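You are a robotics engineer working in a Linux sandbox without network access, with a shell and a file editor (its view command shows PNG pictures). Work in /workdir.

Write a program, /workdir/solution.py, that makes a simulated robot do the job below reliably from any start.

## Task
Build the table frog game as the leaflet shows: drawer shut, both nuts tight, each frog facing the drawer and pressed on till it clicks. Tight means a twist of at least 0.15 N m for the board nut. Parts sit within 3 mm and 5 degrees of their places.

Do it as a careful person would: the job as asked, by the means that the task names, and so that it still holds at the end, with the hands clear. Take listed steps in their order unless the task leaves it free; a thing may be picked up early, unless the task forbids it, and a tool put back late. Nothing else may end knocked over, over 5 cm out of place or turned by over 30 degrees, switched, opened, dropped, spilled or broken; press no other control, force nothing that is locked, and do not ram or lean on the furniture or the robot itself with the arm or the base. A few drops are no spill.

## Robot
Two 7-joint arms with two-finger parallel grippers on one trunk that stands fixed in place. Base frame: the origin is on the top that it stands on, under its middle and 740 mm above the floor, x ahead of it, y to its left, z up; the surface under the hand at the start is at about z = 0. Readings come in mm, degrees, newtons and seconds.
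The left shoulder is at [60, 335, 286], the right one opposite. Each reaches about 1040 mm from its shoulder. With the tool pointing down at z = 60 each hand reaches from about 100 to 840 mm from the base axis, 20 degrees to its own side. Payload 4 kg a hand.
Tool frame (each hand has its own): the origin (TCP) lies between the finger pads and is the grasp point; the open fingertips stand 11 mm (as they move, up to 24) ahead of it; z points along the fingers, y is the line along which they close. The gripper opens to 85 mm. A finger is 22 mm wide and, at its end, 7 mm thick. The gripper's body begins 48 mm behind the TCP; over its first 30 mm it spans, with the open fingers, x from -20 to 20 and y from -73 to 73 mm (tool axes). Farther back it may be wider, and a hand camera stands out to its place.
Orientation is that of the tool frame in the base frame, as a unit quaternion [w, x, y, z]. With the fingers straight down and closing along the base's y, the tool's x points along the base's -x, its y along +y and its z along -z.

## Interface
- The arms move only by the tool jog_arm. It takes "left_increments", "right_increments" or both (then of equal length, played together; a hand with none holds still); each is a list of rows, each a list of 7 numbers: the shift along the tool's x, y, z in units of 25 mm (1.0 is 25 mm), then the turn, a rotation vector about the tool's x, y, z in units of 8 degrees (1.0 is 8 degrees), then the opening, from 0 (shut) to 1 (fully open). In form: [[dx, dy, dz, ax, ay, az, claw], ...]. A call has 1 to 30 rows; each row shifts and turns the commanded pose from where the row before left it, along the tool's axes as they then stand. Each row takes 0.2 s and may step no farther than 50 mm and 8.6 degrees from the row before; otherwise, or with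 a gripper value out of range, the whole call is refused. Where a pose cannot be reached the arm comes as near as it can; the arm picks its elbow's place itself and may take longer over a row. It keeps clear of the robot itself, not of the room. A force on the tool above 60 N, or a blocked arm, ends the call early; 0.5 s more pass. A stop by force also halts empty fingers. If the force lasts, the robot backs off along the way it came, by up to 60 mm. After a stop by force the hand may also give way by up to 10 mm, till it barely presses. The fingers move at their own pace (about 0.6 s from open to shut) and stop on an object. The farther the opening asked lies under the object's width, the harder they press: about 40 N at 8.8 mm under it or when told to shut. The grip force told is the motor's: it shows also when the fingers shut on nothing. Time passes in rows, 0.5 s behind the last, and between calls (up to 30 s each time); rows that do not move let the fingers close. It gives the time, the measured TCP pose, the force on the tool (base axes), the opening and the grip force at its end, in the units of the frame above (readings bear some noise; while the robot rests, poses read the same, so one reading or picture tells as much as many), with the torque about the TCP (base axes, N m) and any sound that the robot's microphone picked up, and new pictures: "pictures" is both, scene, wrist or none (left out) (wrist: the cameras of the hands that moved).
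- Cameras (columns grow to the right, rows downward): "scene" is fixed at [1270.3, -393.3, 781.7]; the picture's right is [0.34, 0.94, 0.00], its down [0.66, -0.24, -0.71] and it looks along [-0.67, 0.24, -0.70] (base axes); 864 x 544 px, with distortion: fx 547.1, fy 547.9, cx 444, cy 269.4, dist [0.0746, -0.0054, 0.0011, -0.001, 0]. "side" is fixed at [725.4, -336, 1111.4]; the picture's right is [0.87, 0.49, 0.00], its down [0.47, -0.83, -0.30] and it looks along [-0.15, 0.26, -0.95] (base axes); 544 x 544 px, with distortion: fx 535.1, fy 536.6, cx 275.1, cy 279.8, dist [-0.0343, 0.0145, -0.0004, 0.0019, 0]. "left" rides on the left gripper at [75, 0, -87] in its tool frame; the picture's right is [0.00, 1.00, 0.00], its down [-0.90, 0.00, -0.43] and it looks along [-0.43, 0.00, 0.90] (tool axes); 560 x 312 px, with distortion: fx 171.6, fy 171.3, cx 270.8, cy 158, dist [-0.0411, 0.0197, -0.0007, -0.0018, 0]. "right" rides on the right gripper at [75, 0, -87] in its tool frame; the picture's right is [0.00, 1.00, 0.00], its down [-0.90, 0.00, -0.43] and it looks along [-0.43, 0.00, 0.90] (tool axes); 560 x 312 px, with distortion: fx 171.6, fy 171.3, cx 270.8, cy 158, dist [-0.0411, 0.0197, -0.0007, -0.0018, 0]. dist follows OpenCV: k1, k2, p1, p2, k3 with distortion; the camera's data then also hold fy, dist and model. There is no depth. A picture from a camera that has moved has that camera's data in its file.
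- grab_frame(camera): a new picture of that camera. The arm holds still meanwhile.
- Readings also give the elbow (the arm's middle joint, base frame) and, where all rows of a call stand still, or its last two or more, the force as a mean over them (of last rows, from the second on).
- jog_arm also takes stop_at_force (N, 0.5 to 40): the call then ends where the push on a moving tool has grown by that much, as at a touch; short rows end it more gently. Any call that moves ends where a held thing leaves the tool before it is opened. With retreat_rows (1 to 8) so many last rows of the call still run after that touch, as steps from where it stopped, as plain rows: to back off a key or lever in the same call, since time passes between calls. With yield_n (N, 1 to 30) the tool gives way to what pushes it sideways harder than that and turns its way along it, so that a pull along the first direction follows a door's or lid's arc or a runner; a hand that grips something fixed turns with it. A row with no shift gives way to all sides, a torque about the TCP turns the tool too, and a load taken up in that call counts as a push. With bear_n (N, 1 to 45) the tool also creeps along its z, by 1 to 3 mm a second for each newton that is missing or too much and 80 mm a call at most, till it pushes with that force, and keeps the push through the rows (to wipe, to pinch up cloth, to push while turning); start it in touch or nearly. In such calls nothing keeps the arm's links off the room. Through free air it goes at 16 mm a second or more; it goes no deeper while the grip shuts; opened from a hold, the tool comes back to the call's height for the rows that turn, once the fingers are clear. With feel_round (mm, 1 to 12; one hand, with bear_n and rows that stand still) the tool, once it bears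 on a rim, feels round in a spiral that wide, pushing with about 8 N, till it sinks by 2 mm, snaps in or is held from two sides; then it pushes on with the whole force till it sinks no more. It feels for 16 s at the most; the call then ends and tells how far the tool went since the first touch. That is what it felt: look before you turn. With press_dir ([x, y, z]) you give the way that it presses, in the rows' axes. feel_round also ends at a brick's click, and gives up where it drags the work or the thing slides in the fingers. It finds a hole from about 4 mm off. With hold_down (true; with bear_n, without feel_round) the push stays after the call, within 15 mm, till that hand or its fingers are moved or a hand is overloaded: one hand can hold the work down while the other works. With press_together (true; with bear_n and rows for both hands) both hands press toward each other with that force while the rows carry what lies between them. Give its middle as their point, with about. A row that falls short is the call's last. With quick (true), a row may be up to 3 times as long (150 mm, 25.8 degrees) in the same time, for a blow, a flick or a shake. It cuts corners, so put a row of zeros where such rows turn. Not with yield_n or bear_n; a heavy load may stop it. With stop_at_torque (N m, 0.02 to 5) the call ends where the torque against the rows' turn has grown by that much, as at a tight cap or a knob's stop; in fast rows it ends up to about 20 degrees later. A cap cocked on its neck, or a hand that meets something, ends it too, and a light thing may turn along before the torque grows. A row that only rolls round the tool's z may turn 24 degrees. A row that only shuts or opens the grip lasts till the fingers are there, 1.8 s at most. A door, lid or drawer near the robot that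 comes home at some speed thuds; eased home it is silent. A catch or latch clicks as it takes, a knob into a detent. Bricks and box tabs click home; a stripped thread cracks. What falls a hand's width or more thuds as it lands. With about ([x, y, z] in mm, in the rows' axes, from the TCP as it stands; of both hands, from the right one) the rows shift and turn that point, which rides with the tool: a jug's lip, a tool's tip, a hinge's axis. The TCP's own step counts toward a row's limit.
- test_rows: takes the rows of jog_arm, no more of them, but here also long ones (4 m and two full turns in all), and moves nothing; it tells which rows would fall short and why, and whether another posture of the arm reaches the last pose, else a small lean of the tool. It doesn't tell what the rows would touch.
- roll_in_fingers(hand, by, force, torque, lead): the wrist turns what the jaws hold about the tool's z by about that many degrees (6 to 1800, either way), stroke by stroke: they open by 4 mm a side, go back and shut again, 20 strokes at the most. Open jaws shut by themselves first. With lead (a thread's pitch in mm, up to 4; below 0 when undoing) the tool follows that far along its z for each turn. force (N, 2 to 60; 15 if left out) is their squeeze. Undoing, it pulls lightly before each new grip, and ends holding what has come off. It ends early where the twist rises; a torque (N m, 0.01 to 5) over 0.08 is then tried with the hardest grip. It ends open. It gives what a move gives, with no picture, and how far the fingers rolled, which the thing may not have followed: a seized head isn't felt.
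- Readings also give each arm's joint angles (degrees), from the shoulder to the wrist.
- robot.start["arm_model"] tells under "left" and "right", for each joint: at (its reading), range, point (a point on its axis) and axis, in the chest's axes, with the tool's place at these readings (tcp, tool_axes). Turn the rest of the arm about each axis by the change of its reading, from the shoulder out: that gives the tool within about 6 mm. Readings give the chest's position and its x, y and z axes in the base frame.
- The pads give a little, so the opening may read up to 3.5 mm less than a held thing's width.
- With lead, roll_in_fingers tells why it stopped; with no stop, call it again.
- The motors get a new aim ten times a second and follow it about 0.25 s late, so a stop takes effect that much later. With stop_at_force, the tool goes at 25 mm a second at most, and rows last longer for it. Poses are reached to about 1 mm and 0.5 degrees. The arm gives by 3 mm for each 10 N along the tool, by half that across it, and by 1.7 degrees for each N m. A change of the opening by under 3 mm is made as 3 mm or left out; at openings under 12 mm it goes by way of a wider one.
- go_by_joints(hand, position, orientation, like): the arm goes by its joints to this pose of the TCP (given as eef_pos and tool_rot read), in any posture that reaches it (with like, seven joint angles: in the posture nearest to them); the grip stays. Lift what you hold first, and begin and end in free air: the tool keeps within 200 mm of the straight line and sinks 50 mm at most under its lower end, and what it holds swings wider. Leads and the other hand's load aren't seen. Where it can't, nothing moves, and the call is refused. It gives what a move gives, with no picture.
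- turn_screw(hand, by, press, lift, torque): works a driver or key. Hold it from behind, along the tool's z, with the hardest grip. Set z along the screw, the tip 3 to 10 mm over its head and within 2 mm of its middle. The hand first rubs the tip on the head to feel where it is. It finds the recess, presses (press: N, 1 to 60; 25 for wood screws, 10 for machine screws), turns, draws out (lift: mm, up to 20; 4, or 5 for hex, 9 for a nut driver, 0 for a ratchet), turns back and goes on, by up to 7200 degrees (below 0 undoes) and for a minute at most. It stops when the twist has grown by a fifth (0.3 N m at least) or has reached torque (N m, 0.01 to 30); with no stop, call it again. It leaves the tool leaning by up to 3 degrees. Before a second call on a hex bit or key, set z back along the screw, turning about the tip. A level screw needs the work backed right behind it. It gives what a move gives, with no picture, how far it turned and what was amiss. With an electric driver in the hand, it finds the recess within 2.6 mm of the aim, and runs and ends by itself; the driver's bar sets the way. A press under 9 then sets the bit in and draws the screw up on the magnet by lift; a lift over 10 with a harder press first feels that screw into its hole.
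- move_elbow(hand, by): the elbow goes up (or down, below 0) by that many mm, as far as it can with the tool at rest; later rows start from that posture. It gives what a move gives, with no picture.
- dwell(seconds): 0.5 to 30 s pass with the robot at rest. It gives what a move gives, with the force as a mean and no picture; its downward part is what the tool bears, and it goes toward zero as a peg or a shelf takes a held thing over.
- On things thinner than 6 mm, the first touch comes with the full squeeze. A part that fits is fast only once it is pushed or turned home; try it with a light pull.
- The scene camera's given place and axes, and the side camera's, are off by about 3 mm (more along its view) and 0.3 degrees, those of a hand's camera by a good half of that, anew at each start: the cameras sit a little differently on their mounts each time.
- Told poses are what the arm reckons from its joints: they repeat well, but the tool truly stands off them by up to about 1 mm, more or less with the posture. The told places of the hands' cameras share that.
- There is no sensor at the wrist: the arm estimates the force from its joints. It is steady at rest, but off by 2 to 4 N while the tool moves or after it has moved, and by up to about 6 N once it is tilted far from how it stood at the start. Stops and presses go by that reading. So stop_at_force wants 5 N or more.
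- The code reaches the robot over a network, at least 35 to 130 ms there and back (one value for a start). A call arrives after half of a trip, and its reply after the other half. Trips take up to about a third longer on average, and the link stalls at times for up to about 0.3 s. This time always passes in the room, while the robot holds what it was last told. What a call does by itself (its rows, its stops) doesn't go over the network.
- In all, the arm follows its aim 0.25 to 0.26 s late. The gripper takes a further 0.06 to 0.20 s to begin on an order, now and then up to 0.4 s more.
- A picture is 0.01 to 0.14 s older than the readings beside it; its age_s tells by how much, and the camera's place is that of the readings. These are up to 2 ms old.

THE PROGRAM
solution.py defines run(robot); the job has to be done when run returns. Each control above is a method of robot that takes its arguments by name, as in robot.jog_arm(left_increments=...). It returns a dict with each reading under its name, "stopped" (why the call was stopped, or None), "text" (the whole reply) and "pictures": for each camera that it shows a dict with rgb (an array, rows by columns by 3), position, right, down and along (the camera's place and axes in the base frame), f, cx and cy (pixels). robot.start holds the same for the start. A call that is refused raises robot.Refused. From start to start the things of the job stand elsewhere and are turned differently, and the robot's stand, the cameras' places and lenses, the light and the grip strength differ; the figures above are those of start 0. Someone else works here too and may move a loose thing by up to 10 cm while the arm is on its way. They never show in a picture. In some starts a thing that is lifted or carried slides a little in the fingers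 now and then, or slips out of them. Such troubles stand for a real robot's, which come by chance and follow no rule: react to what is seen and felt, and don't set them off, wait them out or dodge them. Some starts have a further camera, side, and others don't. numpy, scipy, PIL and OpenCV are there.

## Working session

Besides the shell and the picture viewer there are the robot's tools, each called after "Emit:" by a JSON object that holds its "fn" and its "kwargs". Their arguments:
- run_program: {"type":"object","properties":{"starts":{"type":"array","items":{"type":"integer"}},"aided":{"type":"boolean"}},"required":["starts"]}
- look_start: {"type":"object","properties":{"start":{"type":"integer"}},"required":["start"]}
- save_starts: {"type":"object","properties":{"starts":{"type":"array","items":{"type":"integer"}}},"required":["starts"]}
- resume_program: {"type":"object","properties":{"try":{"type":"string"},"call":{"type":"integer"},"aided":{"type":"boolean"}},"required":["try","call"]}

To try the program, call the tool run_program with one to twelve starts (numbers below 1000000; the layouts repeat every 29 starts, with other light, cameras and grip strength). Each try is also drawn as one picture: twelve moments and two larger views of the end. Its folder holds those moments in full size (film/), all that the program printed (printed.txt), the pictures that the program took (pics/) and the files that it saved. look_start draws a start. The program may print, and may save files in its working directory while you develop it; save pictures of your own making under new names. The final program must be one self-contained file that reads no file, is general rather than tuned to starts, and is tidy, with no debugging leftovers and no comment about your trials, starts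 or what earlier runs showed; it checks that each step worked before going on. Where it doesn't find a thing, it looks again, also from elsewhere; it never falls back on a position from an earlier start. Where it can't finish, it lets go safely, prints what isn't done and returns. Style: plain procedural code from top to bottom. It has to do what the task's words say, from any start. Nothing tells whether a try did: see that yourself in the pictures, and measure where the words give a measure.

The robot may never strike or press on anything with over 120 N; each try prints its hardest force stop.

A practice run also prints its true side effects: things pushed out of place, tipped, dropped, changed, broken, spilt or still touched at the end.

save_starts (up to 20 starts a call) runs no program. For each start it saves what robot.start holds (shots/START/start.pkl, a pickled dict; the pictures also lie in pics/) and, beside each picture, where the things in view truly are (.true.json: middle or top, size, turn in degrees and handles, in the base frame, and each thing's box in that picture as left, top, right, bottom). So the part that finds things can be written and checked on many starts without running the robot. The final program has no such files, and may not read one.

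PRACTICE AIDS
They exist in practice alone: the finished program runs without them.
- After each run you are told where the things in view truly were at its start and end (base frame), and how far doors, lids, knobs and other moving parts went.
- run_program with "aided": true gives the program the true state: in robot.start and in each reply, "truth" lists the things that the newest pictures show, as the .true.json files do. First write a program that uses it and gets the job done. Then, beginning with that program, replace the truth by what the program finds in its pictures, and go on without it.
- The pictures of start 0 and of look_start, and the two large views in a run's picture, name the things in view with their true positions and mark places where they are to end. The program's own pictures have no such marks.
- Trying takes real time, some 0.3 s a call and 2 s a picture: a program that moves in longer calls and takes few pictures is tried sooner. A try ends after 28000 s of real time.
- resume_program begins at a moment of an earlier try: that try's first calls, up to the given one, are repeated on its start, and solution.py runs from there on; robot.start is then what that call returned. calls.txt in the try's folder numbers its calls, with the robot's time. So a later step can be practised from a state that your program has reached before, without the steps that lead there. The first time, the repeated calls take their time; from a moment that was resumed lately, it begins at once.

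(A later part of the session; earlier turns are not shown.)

```bash
cd /workdir && sed -n 1,300p dev/i_handle.py
```

```text
# ---------------------------------------------------------------- choosing a hand and a grip

def options_for(name):
    """Each grip of a thing with each hand; those that went wrong before cost more."""
    return [{**grip, "hand": hand, "key": (name, hand, i), "cost": grip["cost"] + S["failures"].get((name, hand, i), 0)}
            for hand in HANDS for i, grip in enumerate(kind_of(name)["grips"])]


def off_table(poses, option):
    """Whether the hand keeps off the table at each of these tool poses."""
    blocks = hand_blocks(option["width"])
    return (clearance(poses, blocks[:10], [TABLE]) > 0.5) & (clearance(poses, blocks[10:], [TABLE]) > 8)


def workable(name, options, track, stage):
    """The options with which a thing can be led along a track of its poses, and be let go at the end; the best first.

    Each gets, under the stage's name, the posture to begin in: "take" goes the way backward, "put" forward."""
    found = []
    for hand in HANDS:
        still = thing_blocks(name, *HANDS) + parked_blocks(hand)
        mine = [option for option in options if option["hand"] == hand and off_table(track[-1] @ option["pose"], option)[0]]
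        poses = [o["pose"] @ o["slant"] if stage == "take" else o["pose"] for o in mine]
        paths = np.array([[T @ pose for T in track] + [backed(track[-1] @ pose, d) for d in (20, 45, 70)] for pose in poses])
        rooms = np.array([clearance(path, hand_blocks(o["gape"]), still + [column(hand)]).min() for o, path in zip(mine, paths)])
        free = np.flatnonzero(rooms > 0.5)
        if len(free):
            Q, costs = postures_for(hand, paths[free] if stage == "take" else paths[free, ::-1], still + [TABLE])
            found += [{**mine[i], stage: q, "cost": mine[i]["cost"] + cost + 3 * max(0, 8 - rooms[i])}
                      for i, q, cost in zip(free, Q, costs) if np.isfinite(cost)]
    return sorted(found, key=lambda option: option["cost"])


def downward(T):
    return [raised(T, 70), raised(T, 25), T]


def way_out(name):
    """The poses, from the top down, through which a thing is lifted: higher if it lies on other things."""
    T = pose_of(name)
    resting = T if S["things"][name]["on"] else settled(kind_of(name), T)
    return downward(resting)[bool(S["things"][name]["on"]) or resting is not T:]


def off_known_table(spots, inset=0):
    """How far spots are from lying so far inside the part of the table that is known: among the things and the arms' feet."""
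    return np.array([max(0, inset - cv2.pointPolygonTest(S["table"], spot.tolist(), True)) for spot in spots])


def table_poses(inset, step, turns):
    spots = level_grid(MIDDLE, step, 1500 // step)[:, :2]
    return np.array([shift(*spot) for spot in spots[off_known_table(spots, inset) == 0]])[:, None] @ [turn("z", yaw) for yaw in turns]


def awkwardness(spots):
    """Grows where an arm has to stretch for a spot, or to fold."""
    far = np.linalg.norm(np.reshape(spots, (-1, 1, 2)) - [S["arm"][hand]["points"][1, :2] for hand in HANDS], axis=2)
    near = np.minimum(far.min(1) - 330, np.linalg.norm(np.reshape(spots, (-1, 2)), axis=1) - 280)
    return 0.1 * np.maximum(0, far.max(1) - 560) + 0.2 * np.maximum(0, -near)


def free_poses(name, rest, reserved):
    """Poses in which a thing could rest on the table, clear of everything, the roomy and handy ones first."""
    skin = apply(rest, kind_of(name)["skin"][:, :3])
    middle, half = (skin.max(0) + skin.min(0))[:2] / 2, np.ptp(skin, axis=0)[:2] / 2
    frames = table_poses(10 + half.min() / 2, 20, yaw_of(pose_of("cabinet")) + np.arange(0, 360, 45)).reshape(-1, 4, 4)
    still = thing_blocks(name, *HANDS) + POST + [column(hand) for hand in HANDS]
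    room = clearance(frames, [block(-half[0], half[0], -half[1], half[1], 0, 150)], still + list(reserved), 80.0)
    cost = awkwardness(frames[:, :2, 3]) - 0.4 * room + 0.01 * np.linalg.norm(frames[:, :2, 3] - pose_of(name)[:2, 3], axis=1)
    cost += RANDOM.uniform(0, 15, len(cost))
    return [frames[i] @ shift(*-middle) @ rest for i in np.argsort(cost) if room[i] > 8]


def plan_stopover(name, taking, wanted, reserved):
    """A grip, and a pose on the table from which one of the wanted grips can be had, or from which it can be stood up."""
    lying = max(kind_of(name)["rests"], key=lambda rest: rest[2, :3] @ pose_of(name)[2, :3])
    standing = [o for o in options_for(name) if off_table(np.array([o["tipped"], lying]) @ o["pose"], o).all()]
    for rest, later, first in ((np.eye(4), wanted, taking), (lying, standing, [{**o, "tipped": np.eye(4)} for o in taking])):
        first = [{**o, "pose": o["tipped"] @ o["pose"]} for o in first if off_table(rest @ o["tipped"] @ o["pose"], o)[0]][:8]
        plans = []
        for T in free_poses(name, rest, reserved)[:80] if first and later else []:
            putting = workable(name, first, downward(T), "put")
            again = putting and workable(name, later[:10], downward(T)[1:], "take")
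            if again:
                best = putting[0]
                plans.append((best["cost"] + again[0]["cost"] + len(plans), {**best, "pose": inv(best["tipped"]) @ best["pose"]}, T @ best["tipped"]))
            if len(plans) == 8:
                break
        if plans:
            return min(plans, key=lambda plan: plan[0])
    return np.inf, None, None


def arms_apart(postures):
    """How far each arm keeps from the other arm and its hand, given a posture for each hand."""
    left, right = (arm_blocks(hand, postures[hand]) for hand in HANDS)
    return min(clearance(np.eye(4), left[:2], right, 90.0)[0], clearance(np.eye(4), right[:2], left, 90.0)[0])


def plan_handover(name, taking, wanted):
    """A grip, and the other hand's grip that takes the thing over from it in the air, each with its posture there."""
    pairs = [(first, then) for first in taking[:30] for then in wanted if first["hand"] != then["hand"] and np.all(clearance(
        [inv(first["pose"]) @ backed(then["pose"], back) for back in (0, 25, 70)], hand_blocks(then["gape"]), hand_blocks(first["gape"])) > 5)]
    poses = np.array([nudge([*RANDOM.normal([430, 0, 330], [70, 110, 40]), *vector]) @ shift(*-kind_of(name)["middle"])
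                      for vector in Rotation.from_quat(RANDOM.normal(size=(500, 4))).as_rotvec(degrees=True)])
    still, plans = thing_blocks(name) + POST + [TABLE], []
    for pair in sorted(pairs, key=lambda pair: pair[0]["cost"] + pair[1]["cost"] + RANDOM.uniform(0, 10))[:8]:
        fit = poses[np.all([(poses @ o["pose"])[:, 2, 2] < 0.25 for o in pair], 0)][:60]
        fit = fit[np.all([clearance(fit @ o["pose"], hand_blocks(85), still) > 30 for o in pair], 0)]
        if len(fit):
            (A, a), (B, b) = (postures_for(o["hand"], [[backed(T @ o["pose"], back) for back in backs] for T in fit], still)
                              for o, backs in zip(pair, ((70, 35, 0), (0, 35, 70))))
            for i in np.argsort(a + b)[:6]:
                if arms_apart({pair[0]["hand"]: A[i], pair[1]["hand"]: B[i]}) > 80:
                    plans.append((a[i] + b[i] + pair[0]["cost"] + pair[1]["cost"], {**pair[0], "put": A[i]}, {**pair[1], "take": B[i]}))
    return min(plans + [(np.inf, None, None)], key=lambda plan: plan[0])


def arc(length, degrees):
    """The shift of a plate's free edge while the plate is raised, from lying along x, about its other edge."""
    return shift(length * (np.cos(np.radians(degrees)) - 1) + degrees / 22, 0, length * np.sin(np.radians(degrees)))


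def plan_raising(name):
    """For the backboard lying flat: a frame on one edge, the length across, a hand to bar that edge and one to lift."""
    def pushers(x, facing, lean, width, slants):
        poses = [flat(x, 0, facing, 22 * np.sin(np.radians(lean)) + 5) @ DOWN @ turn("y", -lean) @ turn("x", slant)
                 @ shift(11, 0, -fingertip(width) - 0.13 * abs(slant)) for slant in slants]
        return [{"hand": hand, "pose": pose, "width": width, "gape": width, "slant": np.eye(4), "cost": abs(slant)}
                for hand in HANDS for pose, slant in zip(poses, slants)]

    T, plans = on_table(kind_of(name), pose_of(name)), []
    upward = flat(*apply(T, kind_of(name)["middle"])[:2], np.degrees(np.arctan2(T[1, 2], T[0, 2])))
    for yaw, length, extra in ((0, 128, 0), (90, 180, 100), (270, 180, 100), (180, 128, 150)):
        frame = upward @ turn("z", yaw) @ shift(-length / 2)
        track = [frame @ arc(length, degrees) for degrees in (90, 60, 30, 0)]
        bars = workable(name, pushers(-8, 0, 22, 50, (0,)) + pushers(-8, 0, 22, 0, (-25, 25)), [frame], "take")
        for lifter in bars and workable(name, pushers(length + 10, 180, 9, 50, (0,)) + pushers(length + 10, 180, 9, 0, (-20, 20)), track, "take"):
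            hand, q = lifter["hand"], lifter["take"]
            postures = q, follow(hand, q, track[0] @ lifter["pose"], 8)[0][0]
            plans += [(bar["cost"] + lifter["cost"] + extra, frame, length, bar, lifter) for bar in bars if bar["hand"] != hand
                      and all(arms_apart({bar["hand"]: bar["take"], hand: posture}) > 40 for posture in postures)]
    return min(plans, key=lambda plan: plan[0])[1:] if plans else None


# ---------------------------------------------------------------- keeping track of things

SPINS = (0, -15, 15, -30, 30, 45)  # by which the wheel may have turned about its axle


def fit_wheel(views, T, spreads):
    """Fits the wheel, which may have spun about its axle; the pose returned has the spin of T."""
    fits = [refine(views, KINDS["wheel"], T @ spun(spin), [*spreads[:3], 8, *spreads[3:]], thing_blocks("wheel"), (4, 3, 2, 1.5, 1.5), T)
            for spin in SPINS]
    found, share = max(fits, key=lambda fit: fit[1])
    return found @ spun(-rotvec(inv(T) @ found)[0]), share


def locate(views, name, slack=3.0):
    """Corrects the pose of a thing, after that of what bears it, by pictures; slack is how far off it may be."""
    part, on = shape_of(name), S["things"][name]["on"]
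    if on in S["things"]:
        locate(views, on, slack)
    T, screens = pose_of(name), thing_blocks(name)
    starts = [T]
    if on == "holder":
        starts += [T @ shift(along) @ turn("x", lean) for along in (0, -8, 8) for lean in (0, -5, 5, -10, 10)][1:]
    if part["round"]:
        starts += [T @ turn("z", spun) for spun in range(30, 360, 30)]
    if name.startswith("nut") and not on:
        starts += [T @ part["rests"][1]]
    if on in S["things"]:
        spreads, axes = np.array([0.6, 0.6, 0.4, 1, 0.4, 0.4]) * slack, T
    elif on or settled(part, T) is T:
        spreads, axes = np.full(6, 0.7 * slack), T
    else:
        rocking = 2.5 if part["round"] and T[2, 2] < 0.9 else 0.2
        spreads, axes = np.array([slack, slack, 0.3 * slack, rocking, rocking, slack]), np.eye(4)
        starts = [on_table(part, start) for start in starts] if slack > 1 else starts
    spreads[5] = 0.01 if part["symmetry"] <= 10 else 12 if part["round"] and T[2, 2] > 0.9 else spreads[5]
    fit = lambda T: refine(views, part, T, spreads, screens, (4, 3, 2, 1.5), axes)
    if name == "wheel" and on == "board":
        fits = [fit_wheel(views, start, [1.8, 1.8, 2.5, 1.2, 1.2]) for start in (T, home_of(name))]
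    else:
        fits = [best_fit(fit, starts[0], 4, 0.7, 0 if name == "wheel" else 6)] + [fit(start) for start in starts[1:]]
    if on is None and slack > 1 and max(share for _, share in fits) < 0.72:
        fits += [fit(found) for merit, found, _ in search(name, views, T[:3, 3], 110, 2) if merit > sure(name)]
    T, share = fits[np.argmax([share + 0.04 * (i == 0) for i, (_, share) in enumerate(fits)])]
    DBG('  locate', name, '%.2f' % share, D(inv(pose_of(name)) @ T), 'others %.2f' % max([f[1] for f in fits if gap(f[0], T)[1] > 20] + [0]) if part["round"] else '', len(views), ERR(name, T))
    if share < (0.58 if part["round"] else 0.5):
        S["lost"].add(name)
        raise Trouble(f"the {name} isn't where it was")
    T = facing(views, name, T)
    far, angle = gap(pose_of(name), T)
    put(name, T, on)
    if far > 15 or angle > 15:
        raise Trouble(f"the {name} has moved")


def inspect(name):
    """Corrects the pose of a thing by pictures from two sides; tells whether one of them at least shows it there."""
    views = views_round(apply(pose_of(name), kind_of(name)["middle"]), 2, 200 if kind_of(name)["cell"] > 3 else 160)
    for some in [views, views] + [[view] for view in views]:
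        lost = set(S["lost"])
        try:
            locate(some, name)
            return True
        except Trouble:
            S["lost"] = lost
    return False


def see_held(views, hand):
    """Corrects, by pictures, how a thing sits in the fingers: it may have slid down or swung between the pads."""
    name = held_by(hand)
    part, grip = kind_of(name), S["things"][name]["grip"]["pose"]
    seat = S["things"][name]["pose"] @ grip
    seat = seat if part["round"] else nudge([seat[0, 3], 0, seat[2, 3], 0, rotvec(seat)[1], 0])
    axes = tool(hand) @ shift(0, 0, fingertip(opening_of(hand)) - 8)
    axes = axes @ turn("y", np.degrees(np.arctan2(-axes[2, 0], -axes[2, 2])))
    spreads = [len(views), 0.5, 4, 0.5 if part["round"] else 1.5, 4, 0.01 if part["symmetry"] <= 10 else 8 if part["round"] else 1.5]
    part = {**part, "middle": apply(inv(pose_of(name)), axes[:3, 3])}
    by_axle = name == "wheel" and abs(grip[0, 1]) > 0.9
    starts = [raised(tool(hand) @ start @ inv(grip), -down) @ spun(spin)
              for start in (seat, np.eye(4)) for down in (0, 5, 10) for spin in SPINS[:None if by_axle else 1]]
    fits = [refine(views, part, start, spreads, thing_blocks(name), axes=axes) for start in starts]
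    T, share = fits[np.argmax([share + 0.03 * (i == 0) for i, (_, share) in enumerate(fits)])]
    T = T @ spun(-rotvec(inv(pose_of(name)) @ T)[0] * by_axle)
    DBG('  held', name, '%.2f' % share, D(inv(tool(hand)) @ T @ grip), len(views), ERR(name, T))
    if share > 0.45:
        put(name, T, hand)


def find_lost():
    """Looks again for each thing that wasn't where it was thought to be; one that was dropped may lie anyhow."""
    for name, thing in S["things"].items():
        if name in S["lost"] and thing["on"] not in HANDS:
            if thing.pop("dropped", False) or not is_found(name) or not inspect(name):
                find_again(name)
                note_place(name)
        S["lost"].discard(name)


# ---------------------------------------------------------------- taking and putting

def let_go(hand):
    """Opens the fingers and draws the hand back; what it held stays on the table unless it is told otherwise."""
    name = held_by(hand)
    put(name, pose_of(name))
    set_claw(hand, S["things"][name]["grip"]["gape"])
    glide(hand, backed(tool(hand), 70), pace=15)


def come_near(option, name=None):
    """Brings a hand, with its fingers set, to where it begins its way to a grip."""
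    if not name or held_by(other(option["hand"])) != name:
        park(other(option["hand"]))
    set_claw(option["hand"], option["gape"])
    travel(option["hand"], option["take"])


def pick(name, option):
    """Takes a thing with this hand and grip, and lifts it."""
    hand = option["hand"]
    S["failures"][option["key"]] = S["failures"].get(option["key"], 0) + 15
    DBG('pick', name, option["key"], '%.0f' % option["cost"], P(pose_of(name)), P(pose_of(name) @ option["pose"]))
    planned = pose_of(name) @ option["pose"]
    come_near(option, name)
    locate([look(hand)], name)
    if max(gap(planned, pose_of(name) @ option["pose"])) > 10:
        raise Trouble(f"the {name} lies otherwise than it seemed")
    grasp = pose_of(name) @ option["pose"] @ option["slant"]
    glide(hand, backed(grasp, 60), backed(grasp, 30), pace=12)
    glide(hand, grasp, pace=5, stop_at_force=10)
    arrived = gap(tool(hand), grasp)[0] < 3
    if arrived:
        glide(hand, blend(grasp, pose_of(name) @ option["pose"], 0.65), pace=2)
        set_claw(hand, 0)
    DBG('  grasp', D(inv(grasp) @ tool(hand)), 'opening', opening_of(hand), 'of', option["width"], S["now"][hand + "_grip_force"])
    if not arrived or abs(opening_of(hand) - option["width"] + 1) > 4.5:
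        set_claw(hand, option["gape"])
        glide(hand, backed(tool(hand), 70), pace=15)
        S["lost"].add(name)
        raise Trouble(f"the fingers didn't get hold of the {name}")
    bearer, gape, lifted = S["things"][name]["on"], S["things"][name].get("grip", option)["gape"], way_out(name)
    x, _, z = (inv(tool(hand)) @ pose_of(name) @ option["pose"])[:3, 3]
    S["things"][name].update(on=hand, pose=shift(x, 0, z) @ inv(option["pose"]), grip=option)
    if bearer in HANDS:
        set_claw(bearer, gape)
        glide(bearer, backed(tool(bearer), 70), pace=12)
    elif not bearer and len(lifted) == 2:
        glide(hand, raised(tool(hand), 25), pace=6)
    elif glide(hand, raised(tool(hand), lifted[0][2, 3] - lifted[-1][2, 3]), pace=4, stop_at_force=9 if bearer else 18):
        let_go(hand)
        put(name, pose_of(name), bearer)
        S["lost"].add(name)
        raise Trouble(f"the {name} is stuck")
    if bearer not in HANDS and len(lifted) == 2:
```

```bash
cd /workdir && sed -n 301,577p dev/i_handle.py
```

```text
        glide(hand, backed(tool(hand), 45), pace=12)
    S["failures"][option["key"]] -= 15
    see_held([look(hand)], hand)


def holding(name, T):
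    """The tool pose that brings a held thing into this pose."""
    return T @ inv(S["things"][name]["pose"])


def set_down(hand, T):
    """Lowers the held thing onto the table."""
    name = held_by(hand)
    see_held([look(hand)], hand)
    glide(hand, holding(name, raised(T, 60)), holding(name, raised(T, 20)), pace=12)
    glide(hand, holding(name, raised(T, -2)), pace=4, stop_at_force=7)
    DBG('  set down', name, D(inv(T) @ pose_of(name)), S["now"][hand + "_ft_force"])
    if pose_of(name)[2, 3] - T[2, 3] > 7:
        glide(hand, raised(tool(hand), 60), pace=12)
        raise Trouble(f"something is in the way under the {name}")
    let_go(hand)
    put(name, on_table(kind_of(name), pose_of(name)))
    locate([look(hand)], name)


def carry(name, option):
    """Takes a thing, unless the hand has it already, and brings it to the start of the option's track."""
    if not held_by(option["hand"]):
        pick(name, option)
    park(other(option["hand"]))
    travel(option["hand"], option["put"])


def takings(name, options):
    """Of these options, the ones by which a thing can be taken now; or the one by which it is held."""
    thing = S["things"][name]
    if thing["on"] in HANDS:
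        return [{**thing["grip"], "pose": inv(thing["pose"]), "cost": 0}]
    return workable(name, options, way_out(name), "take")


def finals(name):
    return sorted((option for option in options_for(name) if option["final"]), key=lambda option: option["cost"])


def plan_drag(name):
    """Shifts, from the last one back, that lead a thing past the others to a place where the hands get at it."""
    T, part, size = pose_of(name), kind_of(name), 41
    moves = np.array([shift(*point) for point in level_grid((0, 0, 0), 20, size)])
    still = thing_blocks(name, *HANDS) + POST + [column(hand) for hand in HANDS]
    room = clearance(moves @ raised(T, 2), part["blocks"], still, 60.0)
    spots = (apply(T, part["middle"]) + moves[:, :3, 3])[:, :2]
    toll = (2 * np.maximum(0, 8 - room) + 0.2 * off_known_table(spots, 30)).reshape(size, size)
    far = np.where(np.arange(size ** 2) == size ** 2 // 2, 0, 1e6).reshape(size, size)
    for _ in range(size):
        far = np.minimum(far, ndimage.grey_erosion(far, structure=-np.hypot(*np.mgrid[-1:2, -1:2])) + toll)
    cost = far.ravel() + 0.3 * (awkwardness(spots) - room) + RANDOM.uniform(0, 5, size ** 2) + 1e3 * (far.ravel() < 1.5)
    thing, ends = dict(S["things"][name]), np.argsort(cost)[:200:3]
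    for end in (*ends, ends[0]):
        put(name, on_table(part, moves[end] @ T))
        if plan_raising(name) if name == "backboard" else takings(name, options_for(name)):
            break
    S["things"][name].update(thing)
    path = [end]
    while far.flat[path[-1]]:
        near = np.flatnonzero(np.linalg.norm(spots - spots[path[-1]], axis=1) < 30)
        path.append(near[far.flat[near].argmin()])
    return list(moves[path])


def drag(name):
    """Presses shut fingers on a thing that no grip gets at, and draws it to where there is more room."""
    T, part, moves = pose_of(name), kind_of(name), plan_drag(name)
    skin, middle = apply(T, part["skin"][:, :3]), apply(T, part["middle"])
    top = max(skin, key=lambda point: point[2] - 2 * np.linalg.norm((point - middle)[:2]))
    touches = [grip for closing in range(0, 180, 30) for z, leans in ((10, (0,)), (13, (-15, 15, -30, 30, -50, 50)))
               for grip in turned(inv(T), grips(top + z * UP, 0, closing, leans, 0))]
    S["lost"].add(name)
    while len(moves) > 1:
        track = [move @ T for move in moves[:-1:3]] + [raised(T, 8)]
        if workable(name, [{**grip, "hand": hand} for hand in HANDS for grip in touches], track, "take"):
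            hand, _ = reach_for(name, touches, track)
            glide(hand, raised(tool(hand), -20), pace=3, stop_at_force=6)
            DBG('drag', name, moves[0][:3, 3], len(moves), P(T), P(tool(hand)), S["now"][hand + "_ft_force"])
            glide(hand, *[move @ tool(hand) for move in moves[::-1]], pace=8, bear_n=7, press_dir=(-UP @ tool(hand)[:3, :3]).tolist())
            DBG('  dragged', P(tool(hand)), S["now"][hand + "_ft_force"])
            glide(hand, raised(tool(hand), 10), backed(raised(tool(hand), 10), 60), pace=10)
            put(name, moves[0] @ T)
            S["things"][name]["dropped"] = settled(part, T) is T
            raise Trouble(f"the {name} had to be drawn into the open")
        moves = moves[1 + len(moves) // 4:]
    raise Trouble(f"no hand gets at the {name}")


def plumb(name, hand, foot):
    """Shifts the hand that presses on a plate's upper edge till it is seen upright; foot's y runs along its lower edge."""
    part = kind_of(name)
    for _ in range(4):
        views = [look(camera) for camera in HANDS]
        starts = [foot @ shift(off) @ turn("y", lean) @ inv(foot) @ pose_of(name) for off in (0, -6, 6) for lean in range(-12, 13, 4)]
        T, share = max((refine(views, part, start, [4, 6, 1, 0.5, 3, 3], thing_blocks(name), axes=foot) for start in starts),
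                       key=lambda fit: fit[1])
        overhang = 2 * apply(T, part["middle"])[2] * np.sin(np.radians(rotvec(inv(foot) @ T @ inv(pose_of(name)) @ foot)[1]))
        DBG('  plumb', '%.2f %.1f' % (share, overhang), D(inv(foot) @ T @ inv(pose_of(name)) @ foot), ERR(name, T))
        if share < 0.5 or abs(overhang) < 2:
            return
        bear(hand, -UP, 9, 5, shift(*-overhang * foot[:3, 0]), hold_down=True)


def raise_plate(name, frame, length, bar, lifter):
    """Pushes a lying plate against one hand's fingertips, and tips it up with the other's till it stands on its edge."""
    lying = inv(frame) @ on_table(kind_of(name), pose_of(name))
    park(lifter["hand"])
    for option in (bar, lifter):
        hand = option["hand"]
        set_claw(hand, option["gape"])
        travel(hand, option["take"])
        glide(hand, raised(frame, 10) @ option["pose"], pace=10, stop_at_force=12)
        glide(hand, raised(frame, -9) @ option["pose"], pace=2, stop_at_force=6)
        glide(hand, raised(tool(hand), 1))
        DBG('  at the edge', D(inv(frame) @ tool(hand) @ inv(option["pose"])), S["now"][hand + "_ft_force"])
    glide(hand, frame @ shift(-26) @ inv(frame) @ tool(hand), pace=3, stop_at_force=7)
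    bear(hand, -frame[:3, 0], 9, 5, hold_down=True)
    start = inv(frame) @ tool(hand)
    DBG('  pinched', D(start @ inv(lifter["pose"])), S["now"][hand + "_ft_force"])
    for degrees in range(15, 91, 15):
        inward = (frame @ turn("y", 7.5 - degrees))[:3, 0]
        bear(hand, -inward, 9, 6, frame @ arc(length, degrees) @ start @ inv(tool(hand)), hold_down=True)
        DBG('  raised', degrees, D(inv(frame @ arc(length, degrees) @ start) @ tool(hand)), S["now"][hand + "_ft_force"])
    foot = frame @ shift((start @ inv(lifter["pose"]))[0, 3] + 18)
    put(name, foot @ turn("y", -90) @ lying)
    plumb(name, hand, foot)
    glide(hand, raised(tool(hand), 8), pace=2)
    glide(hand, raised(tool(hand), 50), pace=10)
    glide(bar["hand"], backed(tool(bar["hand"]), 70), pace=6)
    S["lost"].add(name)
    raise Trouble(f"the {name} had to be stood up")


def move_aside(name, wanted, reserved=()):
    """Moves a thing toward where one of the wanted grips gets at it: to a free spot, into the other hand or into the open."""
    empty_hands(name)
    taking = [option for option in takings(name, options_for(name)) if S["failures"].get(option["key"], 0) < 30 or S["things"][name]["on"] in HANDS]
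    _, option, T = plan_stopover(name, taking, wanted, reserved) if name != "backboard" else (0, None, None)
    if option:
        DBG('stopover', name, P(T))
        carry(name, option)
        return set_down(option["hand"], T)
    for later in (wanted, options_for(name)):
        _, option, then = plan_handover(name, taking, later)
        if option:
            DBG('handover', name, option["key"], then["key"])
            carry(name, option)
            see_held([look(option["hand"])], option["hand"])
            return pick(name, then)
    if S["things"][name]["on"] in HANDS:
        raise Trouble(f"there is no way to take the {name} anew")
    if not inspect(name):
        S["lost"].add(name)
        raise Trouble(f"the {name} isn't where it was")
    lying = name == "backboard" and apply(pose_of(name), kind_of(name)["skin"][:, :3])[:, 2].max() < 13
    raising = lying and plan_raising(name)
    if raising:
        DBG('raise', P(raising[0]), raising[1], raising[2]["hand"], raising[2]["gape"], raising[3]["gape"])
        return raise_plate(name, *raising)
    return None if not taking and takings(name, options_for(name)) else drag(name)


def empty_hands(but=None):
    for hand in HANDS:
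        if held_by(hand) not in (None, but):
            move_aside(held_by(hand), finals(held_by(hand)))


def fetch(name, track):
    """Brings a thing to the start of a track, in a grip that can lead it along that; returns the hand."""
    empty_hands(name)
    for _ in range(4):
        ending = workable(name, finals(name), track, "put")
        direct = workable(name, [option for option in takings(name, ending) if option["final"]], track, "put")
        DBG('fetch', name, len(ending), len(direct), ['%.0f' % o["cost"] for o in direct[:3]])
        if direct:
            carry(name, direct[0])
            return direct[0]["hand"]
        if not ending:
            break
        move_aside(name, ending)
    raise Trouble(f"no grip leads the {name} to its place")


def reach_for(name, ways, track):
    """Brings an empty hand, in the best of these grips, to the last of a thing's poses; returns the hand and the grip."""
    empty_hands()
    options = workable(name, [{**grip, "hand": hand} for hand in HANDS for grip in ways], track, "take")
    if not options:
        raise Trouble(f"no hand gets at the {name}")
    come_near(options[0])
    glide(options[0]["hand"], track[-1] @ options[0]["pose"], pace=10, stop_at_force=12)
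    return options[0]["hand"], options[0]["pose"]


def watch(hand, point, way):
    """Brings the other hand to where it sees a point by the held thing from the front or the back, clear of its way."""
    arm = arm_blocks(hand, joints(hand))[:2]
    body = placed(tool(hand), hand_blocks(85)[10:])
    busy = [(frame, half, radius + 40) for frame, half, radius in arm] + placed(tool(hand), hand_blocks(85) + blocks_on(hand))
    poses = [aimed(point, distance, yaw_of(pose_of(held_by(hand))) + face + aside, lean)
             for aside in (0, -20, 20, -40, 40, -55, 55) for distance, lean in ((270, -30), (330, -25)) for face in (90, 270)]
    poses = [T for T in poses if not hidden((T @ MOUNT)[:3, 3], point[None], arm + body, 10)[0]]
    if poses and go_to(other(hand), poses, busy + placed(shift(*way), busy)):
        S["watcher"] = other(hand)
    DBG('  watch', S["watcher"], D(inv(pose_of(held_by(hand))) @ tool(other(hand)) @ MOUNT))


def pictures_of_work(hand, slack):
    """A hand's picture of the work and, if the other hand watches, that one's too, set right by what both see well."""
    views = [look(hand)]
    if S["watcher"]:
        both = "drawer" if held_by(hand) == "drawer" else "cabinet"
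        if both == "drawer":
            see_held(views, hand)
        else:
            locate(views, both, slack)
        second, T = look(other(hand)), pose_of(both)
        seen, share = best_fit(lambda T: refine([second], shape_of(both), T, [2, 2, 2, 0.2, 0.2, 0.3], thing_blocks(both)), T, 3, 0.75)
        DBG('  witness', '%.2f' % share, D(inv(T) @ seen))
        if share > 0.35:
            views.append({**second, "pose": T @ inv(seen) @ second["pose"]})
    return views


def look_at_work(hand, base, slack):
    """Corrects, by pictures, the poses of what a hand holds and of the thing that it is to go into."""
    views = pictures_of_work(hand, slack)
    see_held(views, hand)
    locate(views, base, slack)


def aim(hand, base, goal):
    """Brings the held thing into a pose given in another thing's frame, by pictures that show them both."""
    name = held_by(hand)
    for slack in (3, 1, 1, 1):
        look_at_work(hand, base, slack)
        far, angle = gap(pose_of(name), pose_of(base) @ goal)
        DBG('  aim', D(inv(pose_of(base) @ goal) @ pose_of(name)))
        glide(hand, holding(name, pose_of(base) @ goal), pace=10, stop_at_force=12)
        if far < 2 and angle < 1.5:
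            return


def insert(hand, base, goal, depth):
    """Lowers the held thing, by depth, into its goal in the base's frame; where it catches, it feels for the opening.

    A thing that is wedged is left as it is."""
    name = held_by(hand)

    def left():
        return (inv(pose_of(base) @ goal) @ pose_of(name))[2, 3]

    def lower(far):
        stopped = glide(hand, shift(*-pose_of(base)[:3, 2] * far) @ tool(hand), pace=4, stop_at_force=7)
        DBG('  slid', D(inv(pose_of(base) @ goal) @ pose_of(name)), S["now"][hand + "_ft_force"])
        return stopped

    for feel in (2, 3, 4):
        aim(hand, base, raised(goal, depth + 4))
        lower(left() + 1)
        if left() > max(depth - 4, depth / 2):
            bear(hand, -UP, 9, feel_round=feel)
            DBG('  felt', D(inv(pose_of(base) @ goal) @ pose_of(name)), S["now"][hand + "_ft_force"])
        if 2 < left() < depth - 2:
            lower(left() + 1)
        see_held(pictures_of_work(hand, 1), hand)
        DBG('  inserted', D(inv(pose_of(base) @ goal) @ pose_of(name)), S["now"][hand + "_ft_force"])
        if left() < 2 + 0.06 * depth or (lower(left() - depth - 8) and left() < depth - 2):
            return
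    raise Trouble(f"the {name} doesn't go into the {base}")
```

```bash
cd /workdir && cat dev/j_job.py dev/k_run.py
```

```text
# ---------------------------------------------------------------- the job

PLACES = {  # in the leaflet's order: what each part goes into, its pose in that, and how deep it goes in
    "drawer": ("cabinet", shift(0, -25, 11), 126),
    "divider 1": ("drawer", flat(-26, 17, 90, 5), 29), "divider 2": ("drawer", flat(26, 17, 90, 5), 29),
    "board": ("cabinet", shift(0, -12.5, 62), 14),
    "nut 1": ("cabinet", shift(-88, -42, 70), 6), "nut 2": ("cabinet", shift(88, -42, 70), 6),
    "small frog 1": ("board", shift(-60, 32.5, 8), 7), "small frog 2": ("board", shift(60, 32.5, 8), 7),
    "big frog": ("board", shift(0, 32.5, 8), 7),
    "wheel": ("board", shift(0, -27.5, 16.3), 11),
    "backboard": ("cabinet", shift(0, 63, 62), 18)}
WORKROOM = [block(-95, 95, -75, 75, 0, 150), block(-100, 100, -255, -75, 0, 150),  # the cabinet and the drawer's way to it
            block(-88, 88, -42, -42, 250, 400, 100)]  # the hand as it turns the nuts


def home_of(name):
    base, goal, _ = PLACES[name]
    return pose_of(base) @ goal


def track_of(name):
    """The poses through which a part is led to its place."""
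    if name == "drawer":
        return [home_of(name) @ shift(0, -out, up) for out, up in ((140, 70), (140, 2), (90, 2), (35, 2))]
    return [raised(home_of(name), height) for height in (PLACES[name][2] + 55, PLACES[name][2] + 15, 0)]


def is_in(name):
    return S["things"][name]["on"] == PLACES[name][0]


def sits(name):
    """Whether a part is in its place, as last seen; a nut or the wheel may be turned about its axis."""
    home, T = home_of(name), pose_of(name)
    far = np.linalg.norm(apply(home, kind_of(name)["middle"]) - apply(T, kind_of(name)["middle"]))
    axes = {"nut": [2], "wheel": [0]}.get(S["things"][name]["kind"], [0, 1, 2])
    return is_in(name) and far < 2.5 and all(home[:3, i] @ T[:3, i] > np.cos(np.radians(4)) for i in axes)


def note_place(name):
    """Notes it if a part that was looked for anew lies in its place, on the last of its way there, or in the holder."""
    part = kind_of(name)
    places = [PLACES[name]] if name in PLACES else []
    if name.startswith(("divider", "backboard")):
        places += [("holder", shift(0, y, 10), 3) for y in (-50, 0, 50)]
    point, way = ((0, 70, 0), (0, -1, 0)) if name == "drawer" else ((0, 0, 0), UP) if name.startswith(("divider", "backboard")) else (part["middle"], UP)
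    for base, goal, depth in places:
        for flip in part["flips"][:1 if name == "backboard" else None]:
            off = inv(pose_of(base) @ goal) @ pose_of(name) @ flip
            out = (apply(off, point) - point) * [base != "holder", 1, 1]
            turned_right = off[0, 0] > 0.98 or name.startswith(("nut", "small frog", "big frog"))
            near = np.linalg.norm(np.cross(out, way)) < (10 if name == "drawer" else 4) and out @ way < depth + 1
            if near and turned_right and (off[2, 2] > 0.975 or name == "wheel") and abs(off[0, 3]) < 30:
                upright = base == "holder" and name != "backboard"
                return put(name, pose_of(base) @ goal @ (shift(off[0, 3]) if upright else off), base)
    return None


def hindrances():
    """With the cabinet where it is now thought to be: how many parts no grip would get at in their turn.

    It is infinite if a part couldn't be led to its place."""
    count = 0
    for name, (base, _, _) in PLACES.items():
        options = workable(name, finals(name), track_of(name), "put")
        if not options or (name == "backboard" and is_found(name) and not takings(name, options)):
            return np.inf
        count += is_found(name) and not takings(name, options_for(name))
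        put(name, home_of(name), base)
    return count


def plan_workplace():
    """A pose for the cabinet with room to work on it, and the loose things that are in the way there."""
    now = on_table(KINDS["cabinet"], pose_of("cabinet"))
    poses = np.concatenate([[now], *table_poses(80, 25, range(0, 360, 15))])
    cost = awkwardness(poses[:, :2, 3]) + 0.01 * np.linalg.norm(poses[:, :2, 3] - now[:2, 3], axis=1)
    cost[1:] += S["bother"]
    loose = [name for name in PLACES if S["things"][name]["on"] is None and name != "drawer"]
    fixed = clearance(poses, WORKROOM, thing_blocks("cabinet", *loose) + POST + [column(hand) for hand in HANDS], 60.0)
    cost += np.where((fixed > 8) & (off_known_table((poses @ shift(0, -170))[:, :2, 3], 50) == 0), 0.3 * (60 - fixed), np.inf)
    keep = np.flatnonzero(np.isfinite(cost))
    in_way = np.array([clearance(poses[keep], WORKROOM, placed(pose_of(name), kind_of(name)["blocks"])) < 8 for name in loose])
    cost = cost[keep] + np.array([50 if name == "board" else 25 for name in loose]) @ in_way
    taking = takings("cabinet", options_for("cabinet"))
    things, plans = S["things"], []
    for i in np.argsort(cost)[:40]:
        if plans and (len(plans) == 8 or cost[i] > min(plans)[0]):
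            break
        T, blocking = poses[keep[i]], [name for name, hit in zip(loose, in_way[:, i]) if hit]
        S["things"] = {name: {**thing, "pose": AWAY} if name in blocking else dict(thing) for name, thing in things.items()}
        movable = keep[i] == 0 or workable("cabinet", taking, downward(T), "put")
        put("cabinet", T)
        hindered = hindrances() if movable else np.inf
        S["things"] = things
        if np.isfinite(hindered):
            plans.append((cost[i] + 40 * hindered, keep[i], T, blocking))
    if not plans:
        raise Trouble("there is no room to work on the cabinet")
    _, index, T, blocking = min(plans)
    DBG('workplace', P(T), 'stay' if index == 0 else 'move', blocking, ['%.0f' % plan[0] for plan in plans])
    return T, blocking, index > 0


def place_cabinet():
    """Makes room to work on the cabinet, by moving it or what lies near it."""
    empty_hands("cabinet")
    for _ in range(6):
        T, blocking, move = plan_workplace()
        if blocking:
            move_aside(blocking[0], finals(blocking[0]), placed(T, WORKROOM))
        elif move:
            set_down(fetch("cabinet", downward(T)), T)
            S["bother"] += 20
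        else:
            return
    raise Trouble("the cabinet didn't get to a place with room")


def leave(hand, T):
    """Lets go of a part that has been put in, and looks how it sits."""
    name = held_by(hand)
    let_go(hand)
    put(name, T, PLACES[name][0])
    locate(pictures_of_work(hand, 3), name)
    DBG('  left', name, D(inv(home_of(name)) @ pose_of(name)))


def slide_in(hand, name):
    """Leads the held drawer in, one corner first: that nudges the cabinet into line if it is a little off."""
    base, goal, _ = PLACES[name]

    def at(out, aside=0.0, askew=0.0):
        return goal @ flat(80 + aside, 76 - out, askew, 2) @ shift(-80, -76)

    watch(hand, apply(pose_of(base), (0, -55, 50)), apply(turn("z", yaw_of(pose_of(base))), (0, 105, -68)))
    aim(hand, base, raised(at(140), 13))
    aim(hand, base, at(133, -3, 5))
    for stage in ([at(118, -3, 5), at(118, 1.2, 5), at(116, 0.8), at(100, 0.3)], [at(36)]):
        glide(hand, *[holding(name, pose_of(base) @ T) for T in stage], pace=3, stop_at_force=12)
        look_at_work(hand, base, 3)
        DBG('  slid', D(inv(pose_of(base) @ stage[-1]) @ pose_of(name)), S["now"][hand + "_ft_force"])
    if gap(pose_of(name), pose_of(base) @ at(36))[0] > 25:
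        glide(hand, holding(name, pose_of(base) @ at(140)), pace=4, stop_at_force=12)
        raise Trouble(f"the {name} doesn't go into the {base}")


def fit_drawer(name):
    """Slides the drawer in as far as the fingers allow, then pushes it shut by its knob."""
    base = PLACES[name][0]
    if not is_in(name):
        if S["things"][name]["on"] not in HANDS or not workable(name, takings(name, []), track_of(name), "put"):
            place_cabinet()
        hand = fetch(name, track_of(name))
        slide_in(hand, name)
        leave(hand, home_of(name) @ shift(0, (inv(home_of(name)) @ pose_of(name))[1, 3]))
    pushes = grips((0, -87, 17), 0, 90, (0,), 0) + grips((0, -88, 17), 0, 90, (-15, 15, -30, 30), 0)
    home = home_of(name)
    hand, push = reach_for(name, pushes, [home, pose_of(name) @ shift(0, -12)])
    glide(hand, home @ shift(0, 4) @ push, pace=4, stop_at_force=8)
    DBG('  pushed', D(inv(home) @ tool(hand) @ inv(push)), S["now"][hand + "_ft_force"])
    put(name, home @ shift(0, min(0, (inv(home) @ tool(hand) @ inv(push))[1, 3])), base)
    back = shift(*-15 * home[:3, 1]) @ tool(hand)
    glide(hand, back, backed(back, 70), pace=15)
    S["lost"].add(name)


def lower_in(name):
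    """Lowers a part into its place."""
    hand = fetch(name, track_of(name))
    if name.startswith(("divider", "backboard")):
        watch(hand, pose_of(name)[:3, 3] - 20 * UP, -75 * UP)
    insert(hand, *PLACES[name])
    leave(hand, home_of(name) if gap(home_of(name), pose_of(name))[0] < 4 else pose_of(name))


def fit_nut(name):
    """Sets a nut on its stud and turns it down till it is tight."""
    base, goal, depth = PLACES[name]
    if is_in(name):
        hand, _ = reach_for(name, finals(name), [raised(home_of(name), 3.5)])
    else:
        hand = fetch(name, track_of(name))
        aim(hand, base, raised(goal, depth + 4))
        glide(hand, holding(name, home_of(name)), pace=3, stop_at_force=6)
        DBG('  nut down', D(inv(home_of(name)) @ pose_of(name)), S["now"][hand + "_ft_force"])
        look_at_work(hand, base, 1)
        put(name, raised(home_of(name), depth), base)
    height = finals(name)[0]["pose"][2, 3] + 3.5
    S["claw"][hand] = 38
    for _ in range(5):
        stopped = call("roll_in_fingers", hand=hand, by=1800, force=20, torque=0.25, lead=1)
        DBG('  rolled', D(inv(home_of(name) @ shift(0, 0, height)) @ tool(hand) @ DOWN), opening_of(hand))
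        if stopped:
            break
        glide(hand, home_of(name) @ flat(0, 0, yaw_of(inv(home_of(name)) @ tool(hand) @ DOWN), height) @ DOWN, pace=2)
    if "twist" in str(stopped):
        put(name, home_of(name), base)
        S["fast"].add(name)
    glide(hand, backed(tool(hand), 70), pace=15)
    S["lost"].add(name)


def fit_frog(name):
    """Sets a frog on its peg; once it is seen there, takes it by its body, turns it to the front and presses it on."""
    base, goal, depth = PLACES[name]
    if name not in S["fast"] and not (is_in(name) and gap(pose_of(name), home_of(name))[0] < 3):
        hand = fetch(name, track_of(name))
        S["clicks"] = 0
        insert(hand, base, raised(goal, 2), depth - 2)
        leave(hand, home_of(name))
    else:
        askew = yaw_of(inv(home_of(name)) @ pose_of(name))
        taken = home_of(name) @ turn("z", askew)
        righted = taken @ turn("z", -np.clip(askew, -50, 50))
        hand, grip = reach_for(name, kind_of(name)["presses"], [righted, taken])
        set_claw(hand, 0)
        if opening_of(hand) < 0.7 * kind_of(name)["presses"][0]["width"]:
            S["lost"].add(name)
            raise Trouble(f"the fingers didn't get hold of the {name}")
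        DBG('  body', '%.1f' % askew, D(inv(taken @ grip) @ tool(hand)), opening_of(hand))
        glide(hand, tool(hand) @ inv(taken @ grip) @ righted @ grip, stop_at_torque=0.3)
        put(name, righted, base)
        for force in (20, 30, 38, 45, 45):
            if not S["clicks"] and abs(askew) < 5:
                bear(hand, -UP, force, 8)
                DBG('  pressed', force, (inv(home_of(name)) @ tool(hand) @ shift(0, 0, fingertip(opening_of(hand))))[:3, 3], S["now"][hand + "_ft_force"], opening_of(hand))
        set_claw(hand, kind_of(name)["presses"][0]["gape"])
        glide(hand, backed(tool(hand), 70), pace=15)
    if S["clicks"]:
        S["fast"].add(name)
    S["lost"].add(name)


def is_done(name):
    return sits(name) and (name in S["fast"] or not name.startswith(("nut", "small frog", "big frog")))


def check():
    """Looks at the game from all sides, and more closely at each part that shows and isn't seen in its place."""
    views = views_round(apply(pose_of("cabinet"), (0, 0, 70)), 4, 240)
    for name in ("drawer", "small frog 1", "small frog 2", "big frog", "wheel", "backboard"):
        seen = S["things"][name]["pose"]
        with suppress(Trouble):
            locate(views, name)
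        DBG('  check', name, D(inv(home_of(name)) @ pose_of(name)))
        if is_done(name):
            S["things"][name]["pose"] = seen
        else:
            S["lost"].add(name)
    find_lost()
    return all(map(is_done, PLACES))


def clear_hands():
    """Puts down what the hands still hold, as gently as can be, and takes them away."""
    for hand in HANDS:
        name = held_by(hand)
        try:
            _, option, T = plan_stopover(name, takings(name, []), options_for(name), ()) if name else (0, None, None)
            if option:
                carry(name, option)
                set_down(hand, T)
        except Trouble as trouble:
            print(trouble)
        try:
            if held_by(hand):
                glide(hand, raised(tool(hand), -tool(hand)[2, 3]), pace=5, stop_at_force=7)
                let_go(hand)
            park(hand)
        except Trouble as trouble:
            print(trouble)


def persist(step, tries):
    """Repeats a step, after looking for what was lost, until it tells that it is done."""
    for _ in range(tries):
        try:
            find_lost()
            if step():
                return True
        except Trouble as trouble:
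            print(f"{trouble}"[:50])
            DBG('TROUBLE', trouble)
    return False


def build():
    """Puts in, in the leaflet's order, each part that isn't in its place yet; then checks the whole."""
    for name in PLACES:
        step = {"drawer": fit_drawer, "nut": fit_nut, "small frog": fit_frog, "big frog": fit_frog}.get(S["things"][name]["kind"], lower_in)
        if not persist(lambda: is_done(name) or step(name), 20):
            raise Stuck(f"the {name} doesn't get into its place")
        checkpoint(name)
    return check()


def run(robot):
    dev_begin(robot)
    try:
        if not persist(survey, 3):
            raise Stuck("the parts aren't to be seen clearly")
        checkpoint('survey')
        if not persist(build, 3):
            raise Stuck("not all parts stay in their places")
        print("The game is built.")
    except Stuck as reason:
        print(f"Not finished: {reason}. Not in place: {', '.join(name for name in PLACES if not is_done(name))}.")
    finally:
        clear_hands()
        true_report()
```

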